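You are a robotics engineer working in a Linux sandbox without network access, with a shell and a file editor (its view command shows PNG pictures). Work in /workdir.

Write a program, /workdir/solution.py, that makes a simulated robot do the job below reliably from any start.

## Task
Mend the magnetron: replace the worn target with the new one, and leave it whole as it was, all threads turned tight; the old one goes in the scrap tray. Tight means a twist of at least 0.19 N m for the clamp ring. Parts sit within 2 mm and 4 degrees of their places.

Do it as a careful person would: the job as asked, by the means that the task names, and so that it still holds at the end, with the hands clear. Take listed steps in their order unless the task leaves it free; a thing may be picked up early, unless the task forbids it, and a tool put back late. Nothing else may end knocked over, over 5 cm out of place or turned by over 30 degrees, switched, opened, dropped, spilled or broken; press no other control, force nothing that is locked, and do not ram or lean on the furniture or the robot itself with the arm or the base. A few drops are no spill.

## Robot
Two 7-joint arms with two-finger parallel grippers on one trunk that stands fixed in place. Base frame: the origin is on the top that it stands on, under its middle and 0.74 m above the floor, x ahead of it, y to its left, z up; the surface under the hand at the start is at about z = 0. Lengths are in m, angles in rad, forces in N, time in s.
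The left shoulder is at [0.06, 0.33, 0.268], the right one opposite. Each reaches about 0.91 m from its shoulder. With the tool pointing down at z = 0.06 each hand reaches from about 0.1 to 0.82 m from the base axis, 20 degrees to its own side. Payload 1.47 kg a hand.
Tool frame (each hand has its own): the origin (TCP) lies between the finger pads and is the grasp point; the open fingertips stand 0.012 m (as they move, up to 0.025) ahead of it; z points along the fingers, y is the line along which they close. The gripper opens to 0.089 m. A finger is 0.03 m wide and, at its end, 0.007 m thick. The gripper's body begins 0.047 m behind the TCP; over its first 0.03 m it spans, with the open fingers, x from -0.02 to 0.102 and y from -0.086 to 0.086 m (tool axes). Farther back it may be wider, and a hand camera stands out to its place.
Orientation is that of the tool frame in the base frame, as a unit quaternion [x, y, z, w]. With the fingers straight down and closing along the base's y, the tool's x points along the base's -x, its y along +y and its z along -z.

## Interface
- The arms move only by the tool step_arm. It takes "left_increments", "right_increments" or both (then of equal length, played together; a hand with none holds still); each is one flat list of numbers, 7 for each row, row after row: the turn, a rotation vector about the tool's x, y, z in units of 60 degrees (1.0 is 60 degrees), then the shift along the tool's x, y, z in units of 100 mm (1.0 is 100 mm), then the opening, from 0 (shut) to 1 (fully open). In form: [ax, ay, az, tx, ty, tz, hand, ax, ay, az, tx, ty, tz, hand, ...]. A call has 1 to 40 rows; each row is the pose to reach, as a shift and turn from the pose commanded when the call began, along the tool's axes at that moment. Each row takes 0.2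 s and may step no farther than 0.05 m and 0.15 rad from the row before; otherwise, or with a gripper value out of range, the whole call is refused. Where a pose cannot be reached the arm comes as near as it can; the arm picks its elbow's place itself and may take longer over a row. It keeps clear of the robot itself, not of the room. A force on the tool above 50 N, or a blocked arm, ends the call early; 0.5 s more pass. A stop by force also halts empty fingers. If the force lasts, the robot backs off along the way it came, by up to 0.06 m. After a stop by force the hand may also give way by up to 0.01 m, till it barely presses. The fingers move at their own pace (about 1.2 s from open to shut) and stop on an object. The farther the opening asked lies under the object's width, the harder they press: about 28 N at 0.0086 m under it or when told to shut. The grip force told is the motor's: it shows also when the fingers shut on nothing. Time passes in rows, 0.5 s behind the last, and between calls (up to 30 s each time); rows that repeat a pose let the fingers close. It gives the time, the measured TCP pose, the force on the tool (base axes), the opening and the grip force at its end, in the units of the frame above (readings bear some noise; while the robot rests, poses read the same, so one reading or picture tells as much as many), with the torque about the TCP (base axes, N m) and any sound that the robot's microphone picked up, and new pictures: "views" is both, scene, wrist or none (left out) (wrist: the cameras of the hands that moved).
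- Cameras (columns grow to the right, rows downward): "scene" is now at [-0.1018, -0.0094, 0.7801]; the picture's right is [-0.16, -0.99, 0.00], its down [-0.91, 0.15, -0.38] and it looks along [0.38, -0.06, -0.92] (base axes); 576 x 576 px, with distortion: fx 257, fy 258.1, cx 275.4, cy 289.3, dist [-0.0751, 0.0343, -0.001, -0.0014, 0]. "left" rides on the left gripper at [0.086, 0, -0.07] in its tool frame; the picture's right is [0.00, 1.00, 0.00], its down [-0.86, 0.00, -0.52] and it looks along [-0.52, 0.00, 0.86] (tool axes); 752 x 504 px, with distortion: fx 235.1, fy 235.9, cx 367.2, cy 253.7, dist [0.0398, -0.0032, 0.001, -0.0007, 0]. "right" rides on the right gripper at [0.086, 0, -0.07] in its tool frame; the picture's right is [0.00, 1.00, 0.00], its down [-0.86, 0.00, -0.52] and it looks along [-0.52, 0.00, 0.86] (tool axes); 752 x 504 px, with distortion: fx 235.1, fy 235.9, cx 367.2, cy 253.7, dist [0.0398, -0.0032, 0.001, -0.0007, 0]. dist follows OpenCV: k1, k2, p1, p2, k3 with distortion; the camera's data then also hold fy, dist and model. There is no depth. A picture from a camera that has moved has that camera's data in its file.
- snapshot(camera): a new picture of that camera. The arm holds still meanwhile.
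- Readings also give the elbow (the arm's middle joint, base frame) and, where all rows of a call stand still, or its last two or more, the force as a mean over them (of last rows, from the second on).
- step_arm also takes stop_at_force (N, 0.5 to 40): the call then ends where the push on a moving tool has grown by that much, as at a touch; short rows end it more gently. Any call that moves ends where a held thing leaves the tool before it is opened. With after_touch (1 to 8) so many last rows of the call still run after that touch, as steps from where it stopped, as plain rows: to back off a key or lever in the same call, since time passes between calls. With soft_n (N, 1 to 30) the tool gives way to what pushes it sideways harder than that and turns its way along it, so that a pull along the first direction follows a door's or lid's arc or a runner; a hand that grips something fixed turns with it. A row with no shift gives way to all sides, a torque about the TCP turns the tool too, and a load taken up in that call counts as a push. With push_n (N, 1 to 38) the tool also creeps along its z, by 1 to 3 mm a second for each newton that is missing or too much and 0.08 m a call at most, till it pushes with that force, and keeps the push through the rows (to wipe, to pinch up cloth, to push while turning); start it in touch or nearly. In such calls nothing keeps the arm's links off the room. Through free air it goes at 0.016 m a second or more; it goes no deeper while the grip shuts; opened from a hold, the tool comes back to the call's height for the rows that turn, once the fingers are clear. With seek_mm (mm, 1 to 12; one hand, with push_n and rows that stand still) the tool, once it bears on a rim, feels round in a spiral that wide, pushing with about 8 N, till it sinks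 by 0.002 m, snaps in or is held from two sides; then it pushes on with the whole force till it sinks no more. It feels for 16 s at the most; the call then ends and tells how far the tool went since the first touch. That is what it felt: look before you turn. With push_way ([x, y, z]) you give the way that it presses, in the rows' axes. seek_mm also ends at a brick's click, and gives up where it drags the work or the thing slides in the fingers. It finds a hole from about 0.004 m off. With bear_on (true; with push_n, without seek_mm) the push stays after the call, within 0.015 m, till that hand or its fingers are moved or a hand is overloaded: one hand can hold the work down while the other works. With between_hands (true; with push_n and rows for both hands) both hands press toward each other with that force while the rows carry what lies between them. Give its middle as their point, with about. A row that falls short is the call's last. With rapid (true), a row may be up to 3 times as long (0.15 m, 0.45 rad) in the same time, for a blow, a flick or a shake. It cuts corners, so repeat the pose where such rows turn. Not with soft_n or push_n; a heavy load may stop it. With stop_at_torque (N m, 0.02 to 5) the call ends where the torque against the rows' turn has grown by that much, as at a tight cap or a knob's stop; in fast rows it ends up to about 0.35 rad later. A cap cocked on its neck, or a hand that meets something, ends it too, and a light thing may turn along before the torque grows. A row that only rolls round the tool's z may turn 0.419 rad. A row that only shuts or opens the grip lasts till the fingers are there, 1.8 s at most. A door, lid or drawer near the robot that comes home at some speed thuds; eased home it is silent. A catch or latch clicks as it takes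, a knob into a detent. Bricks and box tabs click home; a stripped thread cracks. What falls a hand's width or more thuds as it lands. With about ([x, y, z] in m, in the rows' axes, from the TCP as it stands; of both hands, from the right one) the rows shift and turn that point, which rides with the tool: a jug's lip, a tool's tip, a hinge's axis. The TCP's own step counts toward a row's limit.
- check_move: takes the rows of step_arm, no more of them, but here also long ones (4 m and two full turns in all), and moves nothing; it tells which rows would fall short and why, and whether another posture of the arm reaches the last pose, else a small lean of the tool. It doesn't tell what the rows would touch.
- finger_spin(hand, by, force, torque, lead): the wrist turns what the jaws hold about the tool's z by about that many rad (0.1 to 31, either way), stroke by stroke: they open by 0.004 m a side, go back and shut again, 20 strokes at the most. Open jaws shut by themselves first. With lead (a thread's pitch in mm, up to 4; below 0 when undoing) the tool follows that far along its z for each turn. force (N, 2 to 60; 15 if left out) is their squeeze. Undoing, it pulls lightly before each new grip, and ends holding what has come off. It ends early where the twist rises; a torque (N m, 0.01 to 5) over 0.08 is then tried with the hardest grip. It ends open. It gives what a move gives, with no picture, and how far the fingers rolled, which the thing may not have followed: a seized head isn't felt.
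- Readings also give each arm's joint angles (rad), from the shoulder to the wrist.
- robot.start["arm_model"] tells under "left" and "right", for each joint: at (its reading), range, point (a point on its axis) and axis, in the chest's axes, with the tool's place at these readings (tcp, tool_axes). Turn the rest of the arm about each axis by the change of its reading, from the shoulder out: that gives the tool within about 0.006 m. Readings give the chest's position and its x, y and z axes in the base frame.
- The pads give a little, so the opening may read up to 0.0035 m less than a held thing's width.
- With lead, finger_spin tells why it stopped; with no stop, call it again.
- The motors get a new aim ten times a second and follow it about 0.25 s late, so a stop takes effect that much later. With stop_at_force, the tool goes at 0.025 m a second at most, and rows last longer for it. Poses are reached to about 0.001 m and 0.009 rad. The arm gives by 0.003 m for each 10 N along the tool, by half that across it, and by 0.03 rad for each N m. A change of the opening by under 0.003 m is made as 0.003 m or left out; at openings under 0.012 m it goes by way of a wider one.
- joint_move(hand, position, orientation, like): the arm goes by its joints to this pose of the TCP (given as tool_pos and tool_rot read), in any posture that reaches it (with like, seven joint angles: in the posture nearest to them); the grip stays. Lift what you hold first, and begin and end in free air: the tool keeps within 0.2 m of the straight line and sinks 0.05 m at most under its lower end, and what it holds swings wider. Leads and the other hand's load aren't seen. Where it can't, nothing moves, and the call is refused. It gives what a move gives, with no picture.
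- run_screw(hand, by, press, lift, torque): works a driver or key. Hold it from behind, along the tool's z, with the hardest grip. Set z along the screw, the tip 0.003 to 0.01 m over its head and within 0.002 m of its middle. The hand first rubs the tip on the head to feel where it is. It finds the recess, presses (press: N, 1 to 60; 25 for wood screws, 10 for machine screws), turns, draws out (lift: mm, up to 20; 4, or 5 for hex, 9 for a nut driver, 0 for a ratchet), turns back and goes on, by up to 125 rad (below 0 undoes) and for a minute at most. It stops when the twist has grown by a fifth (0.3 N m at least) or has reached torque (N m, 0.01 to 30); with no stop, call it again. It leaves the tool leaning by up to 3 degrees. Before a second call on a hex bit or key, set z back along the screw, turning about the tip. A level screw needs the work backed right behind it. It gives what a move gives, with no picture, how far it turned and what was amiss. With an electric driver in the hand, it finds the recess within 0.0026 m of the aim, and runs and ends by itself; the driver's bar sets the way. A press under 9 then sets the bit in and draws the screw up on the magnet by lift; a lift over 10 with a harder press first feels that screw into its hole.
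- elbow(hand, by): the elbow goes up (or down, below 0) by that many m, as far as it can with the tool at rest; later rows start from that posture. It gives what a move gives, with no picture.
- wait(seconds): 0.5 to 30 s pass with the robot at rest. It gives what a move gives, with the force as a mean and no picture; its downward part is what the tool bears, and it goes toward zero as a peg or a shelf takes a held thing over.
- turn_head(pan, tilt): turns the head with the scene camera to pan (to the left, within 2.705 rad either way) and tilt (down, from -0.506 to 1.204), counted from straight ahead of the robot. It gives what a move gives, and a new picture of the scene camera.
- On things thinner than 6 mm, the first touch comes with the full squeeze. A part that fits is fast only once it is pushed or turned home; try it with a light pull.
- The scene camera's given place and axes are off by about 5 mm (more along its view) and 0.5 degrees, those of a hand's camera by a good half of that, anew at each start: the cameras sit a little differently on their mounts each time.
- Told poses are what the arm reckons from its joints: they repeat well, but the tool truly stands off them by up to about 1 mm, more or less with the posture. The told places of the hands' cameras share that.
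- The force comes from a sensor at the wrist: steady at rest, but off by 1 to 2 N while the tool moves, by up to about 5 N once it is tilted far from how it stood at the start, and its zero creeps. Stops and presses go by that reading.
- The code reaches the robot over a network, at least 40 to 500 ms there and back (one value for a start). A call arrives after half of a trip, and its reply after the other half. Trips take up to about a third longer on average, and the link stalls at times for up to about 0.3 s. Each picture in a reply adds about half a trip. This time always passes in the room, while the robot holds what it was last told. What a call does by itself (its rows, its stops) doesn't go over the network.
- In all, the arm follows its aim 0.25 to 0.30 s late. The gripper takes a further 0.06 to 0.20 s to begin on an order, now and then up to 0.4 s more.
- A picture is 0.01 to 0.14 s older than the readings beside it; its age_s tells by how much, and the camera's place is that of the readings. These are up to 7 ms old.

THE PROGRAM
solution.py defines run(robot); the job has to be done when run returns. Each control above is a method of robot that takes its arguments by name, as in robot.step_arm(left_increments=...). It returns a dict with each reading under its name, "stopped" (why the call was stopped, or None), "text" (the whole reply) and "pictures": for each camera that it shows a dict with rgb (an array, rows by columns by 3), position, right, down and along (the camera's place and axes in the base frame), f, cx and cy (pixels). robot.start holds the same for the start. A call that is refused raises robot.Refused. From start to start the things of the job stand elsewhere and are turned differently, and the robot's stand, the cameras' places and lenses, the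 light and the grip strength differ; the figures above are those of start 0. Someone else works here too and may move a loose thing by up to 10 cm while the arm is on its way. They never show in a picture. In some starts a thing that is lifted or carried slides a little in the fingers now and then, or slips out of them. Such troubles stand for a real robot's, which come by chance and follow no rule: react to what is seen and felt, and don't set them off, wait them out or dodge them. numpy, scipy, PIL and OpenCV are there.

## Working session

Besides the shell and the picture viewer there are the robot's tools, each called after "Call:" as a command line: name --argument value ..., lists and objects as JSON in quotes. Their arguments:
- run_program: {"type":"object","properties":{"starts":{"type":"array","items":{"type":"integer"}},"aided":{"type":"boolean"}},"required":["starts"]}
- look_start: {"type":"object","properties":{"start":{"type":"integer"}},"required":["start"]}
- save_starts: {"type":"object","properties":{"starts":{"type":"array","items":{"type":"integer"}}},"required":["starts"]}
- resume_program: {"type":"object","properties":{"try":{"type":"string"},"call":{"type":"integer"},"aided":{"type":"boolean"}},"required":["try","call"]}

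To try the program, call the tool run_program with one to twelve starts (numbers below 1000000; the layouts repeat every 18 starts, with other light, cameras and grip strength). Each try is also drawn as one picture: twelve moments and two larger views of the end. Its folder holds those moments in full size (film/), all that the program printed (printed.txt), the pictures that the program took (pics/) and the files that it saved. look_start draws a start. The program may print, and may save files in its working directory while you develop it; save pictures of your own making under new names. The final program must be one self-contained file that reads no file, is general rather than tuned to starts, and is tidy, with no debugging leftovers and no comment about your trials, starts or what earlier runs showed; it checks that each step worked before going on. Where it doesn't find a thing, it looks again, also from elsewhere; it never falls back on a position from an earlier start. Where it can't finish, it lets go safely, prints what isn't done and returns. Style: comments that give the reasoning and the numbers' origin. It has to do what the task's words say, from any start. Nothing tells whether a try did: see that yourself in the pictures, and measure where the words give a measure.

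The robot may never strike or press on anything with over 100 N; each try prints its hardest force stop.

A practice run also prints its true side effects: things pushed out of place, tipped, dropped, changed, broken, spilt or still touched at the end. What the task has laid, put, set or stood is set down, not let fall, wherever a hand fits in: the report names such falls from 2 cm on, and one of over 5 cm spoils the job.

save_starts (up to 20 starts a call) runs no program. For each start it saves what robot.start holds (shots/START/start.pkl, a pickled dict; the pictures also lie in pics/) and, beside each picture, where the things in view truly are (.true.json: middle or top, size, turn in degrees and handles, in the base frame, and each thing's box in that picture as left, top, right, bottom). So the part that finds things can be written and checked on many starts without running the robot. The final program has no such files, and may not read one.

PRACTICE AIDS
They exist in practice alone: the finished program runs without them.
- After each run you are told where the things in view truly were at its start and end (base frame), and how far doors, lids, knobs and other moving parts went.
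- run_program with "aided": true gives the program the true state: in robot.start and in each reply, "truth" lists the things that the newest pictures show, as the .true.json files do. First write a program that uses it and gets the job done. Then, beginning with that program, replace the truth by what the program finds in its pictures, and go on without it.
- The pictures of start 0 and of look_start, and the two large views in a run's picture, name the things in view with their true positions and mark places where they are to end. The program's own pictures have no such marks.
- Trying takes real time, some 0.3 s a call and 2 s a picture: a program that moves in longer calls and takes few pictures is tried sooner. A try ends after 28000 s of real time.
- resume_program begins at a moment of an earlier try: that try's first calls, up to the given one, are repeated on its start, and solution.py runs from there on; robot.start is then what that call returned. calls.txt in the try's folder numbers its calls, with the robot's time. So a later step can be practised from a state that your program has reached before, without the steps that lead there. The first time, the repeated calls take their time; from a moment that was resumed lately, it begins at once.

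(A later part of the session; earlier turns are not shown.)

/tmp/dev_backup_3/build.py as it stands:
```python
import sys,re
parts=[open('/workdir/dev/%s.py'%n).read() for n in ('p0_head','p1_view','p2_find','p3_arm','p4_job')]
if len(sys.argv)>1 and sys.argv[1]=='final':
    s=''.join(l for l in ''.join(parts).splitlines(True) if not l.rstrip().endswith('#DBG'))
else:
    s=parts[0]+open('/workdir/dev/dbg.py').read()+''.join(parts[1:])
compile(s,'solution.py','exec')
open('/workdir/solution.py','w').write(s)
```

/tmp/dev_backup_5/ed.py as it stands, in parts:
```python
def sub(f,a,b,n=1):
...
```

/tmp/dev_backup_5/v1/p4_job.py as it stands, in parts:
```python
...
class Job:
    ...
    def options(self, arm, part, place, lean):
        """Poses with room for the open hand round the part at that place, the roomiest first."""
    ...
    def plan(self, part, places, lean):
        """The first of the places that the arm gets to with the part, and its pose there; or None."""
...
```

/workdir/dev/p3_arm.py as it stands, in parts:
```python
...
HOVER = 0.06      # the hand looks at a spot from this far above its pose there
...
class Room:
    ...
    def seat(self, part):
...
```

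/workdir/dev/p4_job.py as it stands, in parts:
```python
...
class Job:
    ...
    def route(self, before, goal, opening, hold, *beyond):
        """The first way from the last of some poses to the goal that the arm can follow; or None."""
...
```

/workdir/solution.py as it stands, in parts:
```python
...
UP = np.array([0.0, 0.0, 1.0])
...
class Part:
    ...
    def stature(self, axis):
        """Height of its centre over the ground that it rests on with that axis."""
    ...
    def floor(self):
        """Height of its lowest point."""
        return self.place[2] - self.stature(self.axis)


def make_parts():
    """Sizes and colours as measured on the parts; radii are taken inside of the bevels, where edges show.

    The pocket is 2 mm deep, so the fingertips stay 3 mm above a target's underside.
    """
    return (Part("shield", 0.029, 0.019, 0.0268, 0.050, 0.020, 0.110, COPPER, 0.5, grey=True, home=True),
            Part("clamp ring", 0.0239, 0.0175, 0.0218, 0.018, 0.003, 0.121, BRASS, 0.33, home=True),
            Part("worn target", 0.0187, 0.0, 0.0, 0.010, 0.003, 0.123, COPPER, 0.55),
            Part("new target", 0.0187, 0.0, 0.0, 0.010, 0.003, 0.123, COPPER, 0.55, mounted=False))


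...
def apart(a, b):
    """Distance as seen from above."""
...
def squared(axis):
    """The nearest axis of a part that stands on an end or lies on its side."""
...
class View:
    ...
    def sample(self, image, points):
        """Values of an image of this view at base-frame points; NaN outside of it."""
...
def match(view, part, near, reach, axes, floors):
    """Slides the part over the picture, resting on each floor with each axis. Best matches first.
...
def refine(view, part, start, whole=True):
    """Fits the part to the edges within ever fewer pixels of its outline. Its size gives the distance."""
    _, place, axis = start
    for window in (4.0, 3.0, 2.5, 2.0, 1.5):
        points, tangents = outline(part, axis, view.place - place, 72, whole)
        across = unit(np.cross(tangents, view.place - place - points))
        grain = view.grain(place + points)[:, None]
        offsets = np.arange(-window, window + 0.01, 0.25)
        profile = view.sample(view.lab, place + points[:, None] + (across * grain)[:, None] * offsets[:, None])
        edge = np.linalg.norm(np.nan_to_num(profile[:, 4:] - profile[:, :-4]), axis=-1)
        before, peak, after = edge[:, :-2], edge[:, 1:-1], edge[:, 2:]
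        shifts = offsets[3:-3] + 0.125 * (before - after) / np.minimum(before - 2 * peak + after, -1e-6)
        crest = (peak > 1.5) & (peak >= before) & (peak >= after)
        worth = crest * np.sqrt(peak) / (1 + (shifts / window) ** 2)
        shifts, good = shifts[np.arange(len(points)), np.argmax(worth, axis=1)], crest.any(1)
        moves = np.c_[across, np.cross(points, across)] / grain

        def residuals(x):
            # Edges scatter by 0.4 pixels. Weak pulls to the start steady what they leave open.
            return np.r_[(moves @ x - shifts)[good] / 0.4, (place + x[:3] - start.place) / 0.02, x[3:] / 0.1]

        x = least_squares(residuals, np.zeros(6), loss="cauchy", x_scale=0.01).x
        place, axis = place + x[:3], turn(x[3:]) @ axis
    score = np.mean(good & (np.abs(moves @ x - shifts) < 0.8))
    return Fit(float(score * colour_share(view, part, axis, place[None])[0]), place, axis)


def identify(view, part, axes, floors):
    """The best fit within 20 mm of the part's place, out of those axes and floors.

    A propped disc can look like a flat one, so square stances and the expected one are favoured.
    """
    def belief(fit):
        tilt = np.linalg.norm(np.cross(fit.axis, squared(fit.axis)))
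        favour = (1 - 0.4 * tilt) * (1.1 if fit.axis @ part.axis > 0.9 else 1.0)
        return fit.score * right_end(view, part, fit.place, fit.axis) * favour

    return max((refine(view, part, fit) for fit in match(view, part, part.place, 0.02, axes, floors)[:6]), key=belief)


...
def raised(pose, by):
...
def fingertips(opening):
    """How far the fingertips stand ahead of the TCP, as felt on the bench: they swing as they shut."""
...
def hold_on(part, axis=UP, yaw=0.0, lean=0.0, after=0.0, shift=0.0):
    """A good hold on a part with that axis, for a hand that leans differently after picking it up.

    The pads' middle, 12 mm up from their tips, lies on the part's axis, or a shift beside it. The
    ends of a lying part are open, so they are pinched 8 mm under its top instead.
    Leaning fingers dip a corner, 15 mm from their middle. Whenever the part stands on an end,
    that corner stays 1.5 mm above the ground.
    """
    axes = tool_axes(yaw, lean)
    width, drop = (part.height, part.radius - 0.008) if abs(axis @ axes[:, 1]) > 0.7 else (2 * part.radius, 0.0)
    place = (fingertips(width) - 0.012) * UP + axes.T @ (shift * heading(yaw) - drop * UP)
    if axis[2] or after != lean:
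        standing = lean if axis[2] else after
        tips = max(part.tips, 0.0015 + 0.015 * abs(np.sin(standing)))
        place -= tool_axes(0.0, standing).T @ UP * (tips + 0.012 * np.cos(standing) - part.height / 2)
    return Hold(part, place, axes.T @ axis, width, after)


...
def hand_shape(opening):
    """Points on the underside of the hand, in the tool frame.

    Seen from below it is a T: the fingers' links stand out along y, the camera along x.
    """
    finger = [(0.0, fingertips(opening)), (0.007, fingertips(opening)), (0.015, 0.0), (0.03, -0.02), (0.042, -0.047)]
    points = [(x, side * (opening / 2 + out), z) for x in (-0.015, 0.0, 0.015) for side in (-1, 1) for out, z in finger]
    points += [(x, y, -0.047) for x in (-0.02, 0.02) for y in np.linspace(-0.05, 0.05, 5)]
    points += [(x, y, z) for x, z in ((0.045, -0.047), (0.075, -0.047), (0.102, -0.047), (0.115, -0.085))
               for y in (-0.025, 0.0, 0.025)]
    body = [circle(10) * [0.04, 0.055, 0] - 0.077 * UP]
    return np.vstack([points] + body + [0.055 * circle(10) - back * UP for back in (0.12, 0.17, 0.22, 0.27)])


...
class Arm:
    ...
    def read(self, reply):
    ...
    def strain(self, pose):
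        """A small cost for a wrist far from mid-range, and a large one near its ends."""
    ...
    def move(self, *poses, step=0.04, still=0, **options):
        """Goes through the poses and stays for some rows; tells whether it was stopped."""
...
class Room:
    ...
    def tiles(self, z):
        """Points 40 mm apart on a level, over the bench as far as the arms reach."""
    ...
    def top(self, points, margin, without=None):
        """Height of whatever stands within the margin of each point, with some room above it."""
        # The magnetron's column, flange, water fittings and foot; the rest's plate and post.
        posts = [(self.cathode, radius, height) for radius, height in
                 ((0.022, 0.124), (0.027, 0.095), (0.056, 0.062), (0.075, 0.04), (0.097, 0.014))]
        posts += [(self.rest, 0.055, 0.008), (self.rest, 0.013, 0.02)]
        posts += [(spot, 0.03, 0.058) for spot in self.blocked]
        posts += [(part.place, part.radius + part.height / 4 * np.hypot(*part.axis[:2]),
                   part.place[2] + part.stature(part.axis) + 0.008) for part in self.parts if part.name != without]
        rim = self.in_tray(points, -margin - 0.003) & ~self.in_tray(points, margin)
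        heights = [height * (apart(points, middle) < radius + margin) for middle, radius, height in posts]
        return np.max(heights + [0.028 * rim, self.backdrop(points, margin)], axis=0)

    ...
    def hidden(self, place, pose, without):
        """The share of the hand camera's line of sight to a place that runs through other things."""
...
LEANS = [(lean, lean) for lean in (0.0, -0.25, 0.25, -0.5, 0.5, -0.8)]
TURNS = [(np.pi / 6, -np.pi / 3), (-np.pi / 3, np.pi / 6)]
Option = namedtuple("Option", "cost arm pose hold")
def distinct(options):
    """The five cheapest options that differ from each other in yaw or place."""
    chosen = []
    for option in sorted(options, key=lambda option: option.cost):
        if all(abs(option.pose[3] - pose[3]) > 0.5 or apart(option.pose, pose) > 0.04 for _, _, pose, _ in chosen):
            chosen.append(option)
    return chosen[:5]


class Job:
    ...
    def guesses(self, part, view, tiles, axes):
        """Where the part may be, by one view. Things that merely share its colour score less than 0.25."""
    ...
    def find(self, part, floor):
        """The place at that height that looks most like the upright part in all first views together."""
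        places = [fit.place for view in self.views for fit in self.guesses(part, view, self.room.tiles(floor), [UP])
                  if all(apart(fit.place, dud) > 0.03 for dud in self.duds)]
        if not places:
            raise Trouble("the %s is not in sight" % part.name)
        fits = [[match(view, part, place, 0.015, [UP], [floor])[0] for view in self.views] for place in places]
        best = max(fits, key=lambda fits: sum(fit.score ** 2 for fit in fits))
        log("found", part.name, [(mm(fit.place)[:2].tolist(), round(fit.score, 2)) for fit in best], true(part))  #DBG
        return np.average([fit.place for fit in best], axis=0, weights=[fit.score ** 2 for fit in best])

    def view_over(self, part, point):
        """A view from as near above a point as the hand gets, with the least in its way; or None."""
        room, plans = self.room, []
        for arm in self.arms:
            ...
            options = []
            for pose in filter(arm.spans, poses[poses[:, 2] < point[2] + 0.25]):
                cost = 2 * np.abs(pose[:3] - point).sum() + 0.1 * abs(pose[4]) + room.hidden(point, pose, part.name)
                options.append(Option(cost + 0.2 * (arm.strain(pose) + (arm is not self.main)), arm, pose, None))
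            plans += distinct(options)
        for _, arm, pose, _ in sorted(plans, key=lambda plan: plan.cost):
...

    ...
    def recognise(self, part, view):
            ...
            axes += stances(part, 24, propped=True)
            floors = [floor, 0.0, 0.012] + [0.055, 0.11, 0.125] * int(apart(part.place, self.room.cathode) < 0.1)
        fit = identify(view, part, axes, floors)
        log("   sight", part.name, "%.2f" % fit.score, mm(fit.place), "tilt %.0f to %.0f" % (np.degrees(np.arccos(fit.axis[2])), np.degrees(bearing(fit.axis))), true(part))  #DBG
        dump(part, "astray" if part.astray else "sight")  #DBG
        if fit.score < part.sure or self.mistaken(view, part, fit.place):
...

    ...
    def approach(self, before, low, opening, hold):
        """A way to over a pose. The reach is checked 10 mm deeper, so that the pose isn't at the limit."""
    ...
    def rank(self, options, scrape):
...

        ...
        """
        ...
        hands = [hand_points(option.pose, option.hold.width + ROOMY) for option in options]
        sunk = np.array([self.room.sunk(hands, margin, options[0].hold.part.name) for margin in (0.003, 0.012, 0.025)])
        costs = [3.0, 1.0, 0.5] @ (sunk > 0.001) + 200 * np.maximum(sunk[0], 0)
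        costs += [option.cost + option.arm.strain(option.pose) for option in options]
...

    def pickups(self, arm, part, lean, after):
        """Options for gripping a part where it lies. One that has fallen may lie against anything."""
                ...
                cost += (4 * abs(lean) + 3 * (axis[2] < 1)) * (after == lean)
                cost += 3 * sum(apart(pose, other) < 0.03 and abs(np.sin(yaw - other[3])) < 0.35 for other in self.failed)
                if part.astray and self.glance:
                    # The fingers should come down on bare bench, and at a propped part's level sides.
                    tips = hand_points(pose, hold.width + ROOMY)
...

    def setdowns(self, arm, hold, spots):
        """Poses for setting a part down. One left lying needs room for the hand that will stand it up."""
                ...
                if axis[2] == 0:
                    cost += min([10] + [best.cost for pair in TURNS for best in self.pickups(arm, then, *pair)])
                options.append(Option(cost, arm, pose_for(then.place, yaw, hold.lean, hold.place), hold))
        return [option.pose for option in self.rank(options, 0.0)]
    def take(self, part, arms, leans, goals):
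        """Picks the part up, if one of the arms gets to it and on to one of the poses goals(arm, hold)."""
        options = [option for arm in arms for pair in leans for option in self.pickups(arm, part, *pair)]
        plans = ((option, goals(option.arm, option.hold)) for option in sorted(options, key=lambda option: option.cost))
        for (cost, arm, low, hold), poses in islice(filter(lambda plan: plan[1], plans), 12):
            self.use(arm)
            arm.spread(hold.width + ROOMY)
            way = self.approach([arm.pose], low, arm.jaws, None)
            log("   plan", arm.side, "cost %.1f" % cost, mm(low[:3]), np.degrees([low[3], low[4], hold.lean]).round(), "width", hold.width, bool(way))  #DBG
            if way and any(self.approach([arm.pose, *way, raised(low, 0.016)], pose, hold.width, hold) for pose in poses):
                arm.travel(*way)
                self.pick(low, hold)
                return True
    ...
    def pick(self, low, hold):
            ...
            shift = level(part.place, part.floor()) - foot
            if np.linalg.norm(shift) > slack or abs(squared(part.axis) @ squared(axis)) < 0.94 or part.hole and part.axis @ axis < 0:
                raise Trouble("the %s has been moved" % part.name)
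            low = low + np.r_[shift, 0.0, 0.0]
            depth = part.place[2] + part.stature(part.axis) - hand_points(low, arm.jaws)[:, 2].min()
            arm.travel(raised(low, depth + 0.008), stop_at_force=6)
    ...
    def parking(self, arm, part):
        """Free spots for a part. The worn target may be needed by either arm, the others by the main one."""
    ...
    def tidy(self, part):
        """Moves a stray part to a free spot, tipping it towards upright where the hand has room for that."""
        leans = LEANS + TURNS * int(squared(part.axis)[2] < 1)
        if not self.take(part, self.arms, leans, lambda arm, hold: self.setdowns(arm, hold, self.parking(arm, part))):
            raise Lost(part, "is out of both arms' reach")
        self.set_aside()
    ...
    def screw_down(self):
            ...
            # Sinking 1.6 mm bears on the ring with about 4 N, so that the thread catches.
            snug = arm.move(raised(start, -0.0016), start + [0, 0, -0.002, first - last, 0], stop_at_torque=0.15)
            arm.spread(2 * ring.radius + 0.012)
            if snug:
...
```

```bash
cd /workdir && cat dev/ed.py dev/build.py dev/lint.py dev/brief.sh && python3 dev/build.py final && python3 dev/lint.py
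```

```text
def sub(f,a,b,n=1):
    s=open(f).read(); assert a in s,(f,a); open(f,'w').write(s.replace(a,b) if n==0 else s.replace(a,b,n))
def block(f,start,end,new):
    s=open(f).read(); a=s.index(start); b=s.index(end,a+1) if end else len(s); open(f,'w').write(s[:a]+new+s[b:])
p0,p1,p2,p3,p4=['/workdir/dev/%s.py'%n for n in ('p0_head','p1_view','p2_find','p3_arm','p4_job')]
import sys
parts=[open('/workdir/dev/%s.py'%n).read() for n in ('p0_head','p1_view','p2_find','p3_arm','p4_job')]
if len(sys.argv)>1 and sys.argv[1]=='final':
    s=''.join(l for l in ''.join(parts).splitlines(True) if not l.rstrip().endswith('#DBG'))
else:
    dbg=open('/workdir/dev/dbg.py').read()
    if len(sys.argv)>1: dbg=dbg.replace('FAULTS = 0','FAULTS = '+sys.argv[1])
    s=parts[0]+dbg+''.join(parts[1:])
compile(s,'solution.py','exec')
open('/workdir/solution.py','w').write(s)
import ast,builtins,sys
src=open('/workdir/solution.py').read(); t=ast.parse(src)
defs=set(dir(builtins)); used={}
for n in ast.walk(t):
    if isinstance(n,(ast.FunctionDef,ast.ClassDef)): defs.add(n.name)
    elif isinstance(n,ast.arg): defs.add(n.arg)
    elif isinstance(n,ast.Name) and not isinstance(n.ctx,ast.Load): defs.add(n.id)
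    elif isinstance(n,(ast.Import,ast.ImportFrom)): defs|={(a.asname or a.name).split('.')[0] for a in n.names}
    elif isinstance(n,ast.ExceptHandler) and n.name: defs.add(n.name)
    if isinstance(n,ast.Name) and isinstance(n.ctx,ast.Load): used[n.id]=n.lineno
    if isinstance(n,ast.Attribute) and isinstance(n.ctx,ast.Load): used['.'+n.attr]=n.lineno
print('undefined',[(k,v) for k,v in used.items() if k[0]!='.' and k not in defs])
print('unused',[d for d in defs-set(dir(builtins)) if d not in used and '.'+d not in used and d not in('_','run','__init__')])
attrs={n.attr for n in ast.walk(t) if isinstance(n,ast.Attribute) and not isinstance(n.ctx,ast.Load)}|defs
print('self?',[(n.attr,n.lineno) for n in ast.walk(t) if isinstance(n,ast.Attribute) and isinstance(n.value,ast.Name) and n.value.id in('self','arm','part','job','room') and n.attr not in attrs])
print('long',[i+1 for i,l in enumerate(src.split('\n')) if len(l)>110 and not l.endswith('#DBG')][:60])
#!/bin/bash
for d in "$@"; do echo "#### $d $(tail -1 $d/calls.txt) $(grep -h Stopped $d/printed.txt)"; grep '^!! TROUBLE\|^FAULT\|twist\|pressed' $d/log.txt | cut -c1-${W:-150} | sed 's/!! TROUBLE //' | head -${N:-25}; done
undefined []
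unused []
self? []
long [368, 397, 455, 470, 471, 716, 787, 878, 882, 896, 897, 954, 963, 1036, 1047, 1063, 1083, 1090, 1095, 1109, 1117, 1177, 1382]
```

```bash
cd /workdir && cat dev/dbg.py
```

```text
np.set_printoptions(precision=4, suppress=True, linewidth=250)
FAULTS = 0
_log = open('log.txt', 'w'); _truth = {}; _calls = [0]
def log(*a): print(*a, file=_log, flush=True)
def mm(v): return (np.asarray(v)*1000).round(1)
_names = {'shield': 'ground shield'}
def true(part):
    n = getattr(part, 'name', part); t = _truth.get(_names.get(n, n))
    return t and 'TRUE@%d %s yaw %s tilt %s' % (t['call'] - _calls[0], t['centre'], t['yaw'], t.get('tilt'))
_last = {}
def dump(part, tag):
    import pickle
    t = _truth.get(_names.get(part.name, part.name))
    if _last:
        pickle.dump(dict(_last, part=part.name, place=part.place, axis=part.axis, truth=t, tag=tag, mounted=part.mounted), open('dump_%03d.pkl' % _calls[0], 'wb'))
def debug(robot, job):
    rng = np.random.default_rng(int(abs(robot.start["left_tool_pos"][0]) * 1e6 + robot.start["pictures"]["scene"]["f"] * 100))
    left = [FAULTS]
    def fault(k):
        arm = job.arm
        if not left[0] or arm is None or arm.hold is None: return None
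        key = arm.side + '_increments'; v = np.array(k[key]).reshape(-1, 7)
        pos = arm.aim.place + (v[:, 3:6] * 0.1) @ arm.aim.axes.T
        if len(v) < 5 or apart(pos[0], pos[-1]) < 0.08 or rng.random() > (0.12 if arm.hold.part.astray else 0.45): return None
        n = rng.integers(len(v) // 4, len(v) - 1); v = v[:n + 4]; v[n:, 6] = (arm.hold.width + 0.008) / OPEN
        left[0] -= 1
        log('FAULT', arm.hold.part.name, 'at', mm(pos[n]))
        return {key: v.ravel().tolist()}
    def wrap(name):
        f = getattr(robot, name)
        def g(*a, **k):
            bad = fault(k) if name == 'step_arm' else None
            r = f(*a, **(bad or k)); _calls[0] += 1
            if bad: r = dict(r, stopped='the held thing left the tool')
            for t in r.get('truth', []): _truth[t['name']] = dict(t, call=_calls[0])
            if name in ('snapshot', 'turn_head'): log('      #%d' % _calls[0], name, k)
            return r
        setattr(robot, name, g)
    for n in ('step_arm', 'snapshot', 'check_move', 'joint_move', 'turn_head', 'wait'): wrap(n)
def show(s, r, opt):
    extra = [l[:230] for l in r['text'].split('\n') if not l.startswith(('left_', 'right_', 'chest', 'head', 'clock', 'left joints', 'right joints', 'truth'))]
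    A = s.tool.axes
    t = s.hold and _truth.get(_names.get(s.hold.part.name, s.hold.part.name))
    if t and t['call'] == _calls[0]: extra.insert(0, 'HELD %s %s tilt %s' % (s.hold.part.name, mm(A.T @ (np.array(t['centre']) - s.tool.place)), t['tilt']))
    log('      #%d t=%.1f' % (_calls[0], r['clock']), s.side[0], mm(s.tool.place), 'e', mm(s.tool.place-s.pose[:3]), 'yaw %.0f' % np.degrees(np.arctan2(A[0, 1], -A[1, 1])), 'tilt', np.degrees(A[:2, 2]).round(1), 'F', s.force, 'Tz', s.twist, 'op', s.opening, r[s.side+'_gripper_force'], opt or '', *extra)
```

```bash
cd /workdir && cp -r dev /tmp/dev_backup_6 && cat > /tmp/e.py <<'EOF'
exec(open('/workdir/dev/ed.py').read())
sub(p0,"BRASS, 0.33, home","BRASS, 0.3, home")
sub(p0,"COPPER, 0.55)","COPPER, 0.47)")
sub(p0,"COPPER, 0.55, mounted","COPPER, 0.47, mounted")
sub(p2,"""        profile = view.sample(view.lab, place + points[:, None] + (across * grain)[:, None] * offsets[:, None])
""","""        probes = place + points[:, None] + (across * grain)[:, None] * offsets[:, None]
        profile = view.sample(view.lab, probes)
""")
sub(p2,"""    return max((refine(view, part, fit) for fit in match(view, part, part.place, 0.02, axes, floors)[:6]), key=belief)
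""","""    rough = match(view, part, part.place, 0.02, axes, floors)[:6]
    return max((refine(view, part, fit) for fit in rough), key=belief)
""")
sub(p3,"""    width, drop = (part.height, part.radius - 0.008) if abs(axis @ axes[:, 1]) > 0.7 else (2 * part.radius, 0.0)
""","""    by_ends = abs(axis @ axes[:, 1]) > 0.7
    width, drop = (part.height, part.radius - 0.008) if by_ends else (2 * part.radius, 0.0)
""")
sub(p3,"""    finger = [(0.0, fingertips(opening)), (0.007, fingertips(opening)), (0.015, 0.0), (0.03, -0.02), (0.042, -0.047)]
    points = [(x, side * (opening / 2 + out), z) for x in (-0.015, 0.0, 0.015) for side in (-1, 1) for out, z in finger]
""","""    tip = fingertips(opening)
    finger = [(0.0, tip), (0.007, tip), (0.015, 0.0), (0.03, -0.02), (0.042, -0.047)]
    points = [(x, side * (opening / 2 + out), z)
              for x in (-0.015, 0.0, 0.015) for side in (-1, 1) for out, z in finger]
""")
sub(p3,"""        posts += [(part.place, part.radius + part.height / 4 * np.hypot(*part.axis[:2]),
                   part.place[2] + part.stature(part.axis) + 0.008) for part in self.parts if part.name != without]
""","""        posts += [(part.place, part.radius + part.height / 4 * np.hypot(*part.axis[:2]),
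                   part.top() + 0.008) for part in self.parts if part.name != without]
""")
sub(p0,"""        return self.place[2] - self.stature(self.axis)
""","""        return self.place[2] - self.stature(self.axis)

    def top(self):
        """Height of its highest point."""
        return self.place[2] + self.stature(self.axis)
""")
sub(p4,"""        if all(abs(option.pose[3] - pose[3]) > 0.5 or apart(option.pose, pose) > 0.04 for _, _, pose, _ in chosen):
""","""        pose = option.pose
        if all(abs(pose[3] - other.pose[3]) > 0.5 or apart(pose, other.pose) > 0.04 for other in chosen):
""")
sub(p4,"""        places = [fit.place for view in self.views for fit in self.guesses(part, view, self.room.tiles(floor), [UP])
""","""        tiles = self.room.tiles(floor)
        places = [fit.place for view in self.views for fit in self.guesses(part, view, tiles, [UP])
""")
sub(p4,"""        fits = [[match(view, part, place, 0.015, [UP], [floor])[0] for view in self.views] for place in places]
""","""        fits = [[match(view, part, place, 0.015, [UP], [floor])[0] for view in self.views]
                for place in places]
""")
sub(p4,"""                cost = 2 * np.abs(pose[:3] - point).sum() + 0.1 * abs(pose[4]) + room.hidden(point, pose, part.name)
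                options.append(Option(cost + 0.2 * (arm.strain(pose) + (arm is not self.main)), arm, pose, None))
""","""                cost = 2 * np.abs(pose[:3] - point).sum() + room.hidden(point, pose, part.name)
                cost += 0.1 * abs(pose[4]) + 0.2 * arm.strain(pose) + 0.2 * (arm is not self.main)
                options.append(Option(cost, arm, pose, None))
""")
sub(p4,"""            floors = [floor, 0.0, 0.012] + [0.055, 0.11, 0.125] * int(apart(part.place, self.room.cathode) < 0.1)
""","""            floors = [floor, 0.0, 0.012]
            if apart(part.place, self.room.cathode) < 0.1:
                floors += [0.055, 0.11, 0.125]   # the magnetron's flange, collar and top
""")
sub(p4,"""        sunk = np.array([self.room.sunk(hands, margin, options[0].hold.part.name) for margin in (0.003, 0.012, 0.025)])
""","""        name = options[0].hold.part.name
        sunk = np.array([self.room.sunk(hands, margin, name) for margin in (0.003, 0.012, 0.025)])
""")
sub(p4,"""                cost += 3 * sum(apart(pose, other) < 0.03 and abs(np.sin(yaw - other[3])) < 0.35 for other in self.failed)
""","""                cost += 3 * sum(apart(pose, other) < 0.03 and abs(np.sin(yaw - other[3])) < 0.35
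                                for other in self.failed)
""")
sub(p4,"""                    cost += min([10] + [best.cost for pair in TURNS for best in self.pickups(arm, then, *pair)])
""","""                    turns = [option for pair in TURNS for option in self.pickups(arm, then, *pair)]
                    cost += min([10] + [option.cost for option in turns])
""")
sub(p4,"""        plans = ((option, goals(option.arm, option.hold)) for option in sorted(options, key=lambda option: option.cost))
        for (cost, arm, low, hold), poses in islice(filter(lambda plan: plan[1], plans), 12):
""","""        options.sort(key=lambda option: option.cost)
        plans = ((option, goals(option.arm, option.hold)) for option in options)
        for (_, arm, low, hold), poses in islice(filter(lambda plan: plan[1], plans), 12):
""")
sub(p4,'"cost %.1f" % cost','"cost %.1f" % _')
sub(p4,"""            if way and any(self.approach([arm.pose, *way, raised(low, 0.016)], pose, hold.width, hold) for pose in poses):
""","""            if way and any(self.approach([arm.pose, *way, raised(low, 0.016)], pose, hold.width, hold)
                           for pose in poses):
""")
sub(p4,"""            if np.linalg.norm(shift) > slack or abs(squared(part.axis) @ squared(axis)) < 0.94 or part.hole and part.axis @ axis < 0:
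""","""            turned = abs(squared(part.axis) @ squared(axis)) < 0.94 or (part.hole and part.axis @ axis < 0)
            if turned or np.linalg.norm(shift) > slack:
""")
sub(p4,"depth = part.place[2] + part.stature(part.axis) - hand_points","depth = part.top() - hand_points")
sub(p4,"""        leans = LEANS + TURNS * int(squared(part.axis)[2] < 1)
        if not self.take(part, self.arms, leans, lambda arm, hold: self.setdowns(arm, hold, self.parking(arm, part))):
""","""        def goals(arm, hold):
            return self.setdowns(arm, hold, self.parking(arm, part))

        if not self.take(part, self.arms, LEANS if squared(part.axis)[2] == 1 else LEANS + TURNS, goals):
""")
sub(p4,"""            snug = arm.move(raised(start, -0.0016), start + [0, 0, -0.002, first - last, 0], stop_at_torque=0.15)
""","""            end = start + [0, 0, -0.002, first - last, 0]
            snug = arm.move(raised(start, -0.0016), end, stop_at_torque=0.15)
""")
EOF
python3 /tmp/e.py && python3 dev/build.py final && python3 dev/lint.py && awk 'length>110{print FNR": "$0}' solution.py; wc -l solution.py
```

```text
1507 solution.py  File "/tmp/e.py", line 30
    ""","""        return self.place[2] - self.stature(self.axis)
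        ^^^^^^^^^^^^^^^^^^^^^^^^^^^^^^^^^^^^^^^^^^^^^^^^^^^^^^^^^
SyntaxError: invalid syntax. Perhaps you forgot a comma?
```

```bash
cd /workdir && python3 - <<'EOF'
s=open('/tmp/e.py').read()
a='''sub(p0,"""        return self.place[2] - self.stature(self.axis)
""","""        return self.place[2] - self.stature(self.axis)

    def top(self):
        """Height of its highest point."""
        return self.place[2] + self.stature(self.axis)
""")'''
b="""sub(p0,'''        return self.place[2] - self.stature(self.axis)
''','''        return self.place[2] - self.stature(self.axis)

    def top(self):
        \"\"\"Height of its highest point.\"\"\"
        return self.place[2] + self.stature(self.axis)
''')"""
assert a in s
open('/tmp/e.py','w').write(s.replace(a,b))
EOF
python3 /tmp/e.py && python3 dev/build.py final && python3 dev/lint.py && awk 'length>110{print FNR": "$0}' solution.py; wc -l solution.py
```

```text
undefined []
unused []
self? []
long [967, 1051, 1129]
967:         if part.axis[2] > 0.99 and apart(part.place, seat) < 0.005 and -0.004 < part.place[2] - seat[2] < 0.01:
1051:         return self.route(before, raised(low, HOVER), opening, hold, raised(low, 0.02), low, raised(low, -0.01))
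1129:         """Takes a part up from above. A loose one may have been moved, so it is looked at down to the last."""
1531 solution.py
```

```bash
cd /workdir && cat > /tmp/e.py <<'EOF'
exec(open('/workdir/dev/ed.py').read())
sub(p4,"""        if part.axis[2] > 0.99 and apart(part.place, seat) < 0.005 and -0.004 < part.place[2] - seat[2] < 0.01:
""","""        height = part.place[2] - seat[2]
        if part.axis[2] > 0.99 and apart(part.place, seat) < 0.005 and -0.004 < height < 0.01:
""")
sub(p4,"""        return self.route(before, raised(low, HOVER), opening, hold, raised(low, 0.02), low, raised(low, -0.01))
""","""        descent = [raised(low, height) for height in (0.02, 0.0, -0.01)]
        return self.route(before, raised(low, HOVER), opening, hold, *descent)
""")
sub(p4,"Takes a part up from above. A loose one may have been moved, so it is looked at down to the last.","Takes a part up from above. A loose one may be moved, so it is looked at down to the last.")
EOF
python3 /tmp/e.py && python3 dev/build.py final && python3 dev/lint.py && python3 dev/build.py
```

```text
undefined []
unused []
self? []
long []
```

Call:
run_program --starts '[33,35,36,37,39,40]' --aided true

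```text
start 33: the program ran to its end; ended at 634 s after 323 calls; force stops 0; side effects: none; picture: runs/025_start33/film.png
truly, at the start (base frame, m): new target middle [0.227, 0.001, 0.023], turned -95.0 degrees; clamp ring middle [0.15, 0.2, 0.121], turned -90.0 degrees; ground shield middle [0.15, 0.2, 0.11], turned -90.0 degrees; worn target middle [0.15, 0.2, 0.123], turned -90.0 degrees; scrap top [0.19, 0.44, 0.004], turned -90.0 degrees; leaflet middle [0.418, 0.315, 0.133], turned -106.0 degrees; target rest middle [0.224, 0.002, 0.009], turned -95.0 degrees; scrap tray middle [0.19, 0.44, 0.011], turned -90.0 degrees
truly, at the end (base frame, m): new target middle [0.15, 0.2, 0.123], turned 179.0 degrees; clamp ring middle [0.15, 0.2, 0.121], turned -27.0 degrees; ground shield middle [0.15, 0.2, 0.11], turned -92.0 degrees; worn target middle [0.207, 0.46, 0.009], turned -30.0 degrees; scrap top [0.191, 0.44, 0.004], turned -90.0 degrees

start 35: the program ran to its end; ended at 703 s after 359 calls; force stops 0; side effects: none; picture: runs/025_start35/film.png
truly, at the start (base frame, m): new target middle [0.138, -0.027, 0.023], turned -127.0 degrees; clamp ring middle [0.15, 0.2, 0.121], turned -90.0 degrees; ground shield middle [0.15, 0.2, 0.11], turned -90.0 degrees; worn target middle [0.15, 0.2, 0.123], turned -90.0 degrees; leaflet middle [0.447, 0.226, 0.133], turned -81.0 degrees; vacuum fitting middle [0.552, 0.644, 0.02], turned -93.0 degrees; scrap tray middle [0.19, 0.44, 0.011], turned -90.0 degrees; swab tub middle [0.548, 0.738, 0.069], turned -93.0 degrees
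truly, at the end (base frame, m): new target middle [0.15, 0.2, 0.123], turned 143.0 degrees; clamp ring middle [0.15, 0.2, 0.121], turned 86.0 degrees; ground shield middle [0.15, 0.2, 0.11], turned -101.0 degrees; worn target middle [0.202, 0.46, 0.009], turned -32.0 degrees; scrap top [0.19, 0.44, 0.004], turned -90.0 degrees

start 36: the program ran to its end; ended at 578 s after 297 calls; force stops 0; side effects: none; picture: runs/025_start36/film.png
truly, at the start (base frame, m): new target middle [0.273, -0.216, 0.023], turned -113.0 degrees; clamp ring middle [0.15, -0.1, 0.121], turned -90.0 degrees; ground shield middle [0.15, -0.1, 0.11], turned -90.0 degrees; worn target middle [0.15, -0.1, 0.123], turned -90.0 degrees; scrap top [0.19, 0.14, 0.004], turned -90.0 degrees; leaflet middle [0.487, -0.003, 0.133], turned -85.0 degrees; target rest middle [0.27, -0.215, 0.009], turned -113.0 degrees; scrap tray middle [0.19, 0.14, 0.011], turned -90.0 degrees
truly, at the end (base frame, m): new target middle [0.15, -0.1, 0.123], turned -24.0 degrees; clamp ring middle [0.15, -0.1, 0.121], turned -42.0 degrees; ground shield middle [0.15, -0.1, 0.11], turned -93.0 degrees; worn target middle [0.189, 0.14, 0.009], turned -46.0 degrees; scrap top [0.19, 0.14, 0.004], turned -90.0 degrees; swab tub middle [0.548, 0.438, 0.069], turned -93.0 degrees

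start 37: the program ran to its end; ended at 665 s after 327 calls; force stops 0; side effects: none; picture: runs/025_start37/film.png
truly, at the start (base frame, m): new target middle [0.126, 0.045, 0.023], turned -64.0 degrees; clamp ring middle [0.15, 0.2, 0.121], turned -90.0 degrees; ground shield middle [0.15, 0.2, 0.11], turned -90.0 degrees; worn target middle [0.15, 0.2, 0.123], turned -90.0 degrees; scrap top [0.19, 0.44, 0.004], turned -90.0 degrees; leaflet middle [0.434, 0.263, 0.133], turned -77.0 degrees; scrap tray middle [0.19, 0.44, 0.011], turned -90.0 degrees; vacuum fitting middle [0.552, 0.644, 0.02], turned -93.0 degrees; swab tub middle [0.548, 0.738, 0.069], turned -93.0 degrees
truly, at the end (base frame, m): new target middle [0.15, 0.2, 0.123], turned -153.0 degrees; clamp ring middle [0.15, 0.2, 0.121], turned -35.0 degrees; ground shield middle [0.15, 0.2, 0.11], turned -92.0 degrees; worn target middle [0.198, 0.466, 0.009], turned -31.0 degrees; scrap top [0.189, 0.443, 0.004], turned -90.0 degrees

start 39: the program ran to its end; ended at 695 s after 319 calls; force stops 0; side effects: none; picture: runs/025_start39/film.png
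truly, at the start (base frame, m): new target middle [0.21, 0.013, 0.023], turned -79.0 degrees; clamp ring middle [0.15, 0.2, 0.121], turned -90.0 degrees; ground shield middle [0.15, 0.2, 0.11], turned -90.0 degrees; worn target middle [0.15, 0.2, 0.123], turned -90.0 degrees; leaflet middle [0.443, 0.252, 0.133], turned -97.0 degrees; target rest middle [0.207, 0.012, 0.009], turned -79.0 degrees; scrap tray middle [0.19, 0.44, 0.011], turned -90.0 degrees; vacuum fitting middle [0.552, 0.644, 0.02], turned -93.0 degrees; swab tub middle [0.548, 0.738, 0.069], turned -93.0 degrees
truly, at the end (base frame, m): new target middle [0.15, 0.2, 0.123], turned -168.0 degrees; clamp ring middle [0.15, 0.2, 0.121], turned -39.0 degrees; ground shield middle [0.15, 0.2, 0.11], turned -95.0 degrees; worn target middle [0.202, 0.466, 0.009], turned -32.0 degrees; scrap top [0.19, 0.442, 0.004], turned -90.0 degrees

start 40: the program ran to its end; ended at 1071 s after 563 calls; force stops 0; side effects: none; picture: runs/025_start40/film.png
truly, at the start (base frame, m): new target middle [0.137, -0.037, 0.023], turned -70.0 degrees; clamp ring middle [0.15, 0.2, 0.121], turned -90.0 degrees; ground shield middle [0.15, 0.2, 0.11], turned -90.0 degrees; worn target middle [0.15, 0.2, 0.123], turned -90.0 degrees; scrap top [0.19, 0.44, 0.004], turned -90.0 degrees; leaflet middle [0.44, 0.212, 0.133], turned -75.0 degrees; scrap tray middle [0.19, 0.44, 0.011], turned -90.0 degrees; target rest middle [0.134, -0.038, 0.009], turned -70.0 degrees
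truly, at the end (base frame, m): new target middle [0.15, 0.2, 0.123], turned 111.0 degrees; clamp ring middle [0.15, 0.2, 0.121], turned -39.0 degrees; ground shield middle [0.15, 0.2, 0.11], turned -91.0 degrees; worn target middle [0.199, 0.46, 0.009], turned -30.0 degrees; scrap top [0.19, 0.44, 0.004], turned -90.0 degrees
```

```bash
cd /workdir && dev/brief.sh runs/025*
```

```text
#### runs/025_start33 323 633.6 s joint_move 
   twist 0.33 TRUE@0 [0.15, 0.2, 0.121] yaw -27.0 tilt 0
   pressed [-0.6 -5.7 17.8] True
#### runs/025_start35 359 702.7 s joint_move 
Lost('the clamp ring slipped out of the fingers') TRUE@0 [0.15, 0.2, 0.124] yaw 24.0 tilt 0
Short('the right arm falls short') 
   twist 0.3 TRUE@0 [0.15, 0.2, 0.121] yaw 86.0 tilt 0
   pressed [-0.9 -6.6 22.4] True
#### runs/025_start36 297 578.4 s joint_move 
   twist 0.31 TRUE@0 [0.15, -0.1, 0.121] yaw -42.0 tilt 0
   pressed [-2.2  7.1 23.9] True
#### runs/025_start37 327 665.0 s joint_move 
   twist 0.29000000000000004 TRUE@0 [0.15, 0.2, 0.121] yaw -35.0 tilt 0
   pressed [-2.1 -8.8 22.5] True
#### runs/025_start39 319 695.0 s joint_move 
   twist 0.3 TRUE@0 [0.15, 0.2, 0.121] yaw -39.0 tilt 0
   pressed [-0.9 -7.5 22.3] True
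#### runs/025_start40 563 1070.5 s joint_move 
   twist 0.04 TRUE@0 [0.15, 0.2, 0.122] yaw 94.0 tilt 0
Trouble("the clamp ring doesn't come down tight") 
Lost('the clamp ring is not where it was') TRUE@0 [0.249, -0.056, 0.009] yaw -17.0 tilt 0
   twist 0.3 TRUE@0 [0.15, 0.2, 0.121] yaw -39.0 tilt 0
   pressed [-1.  -7.6 21.7] True
```

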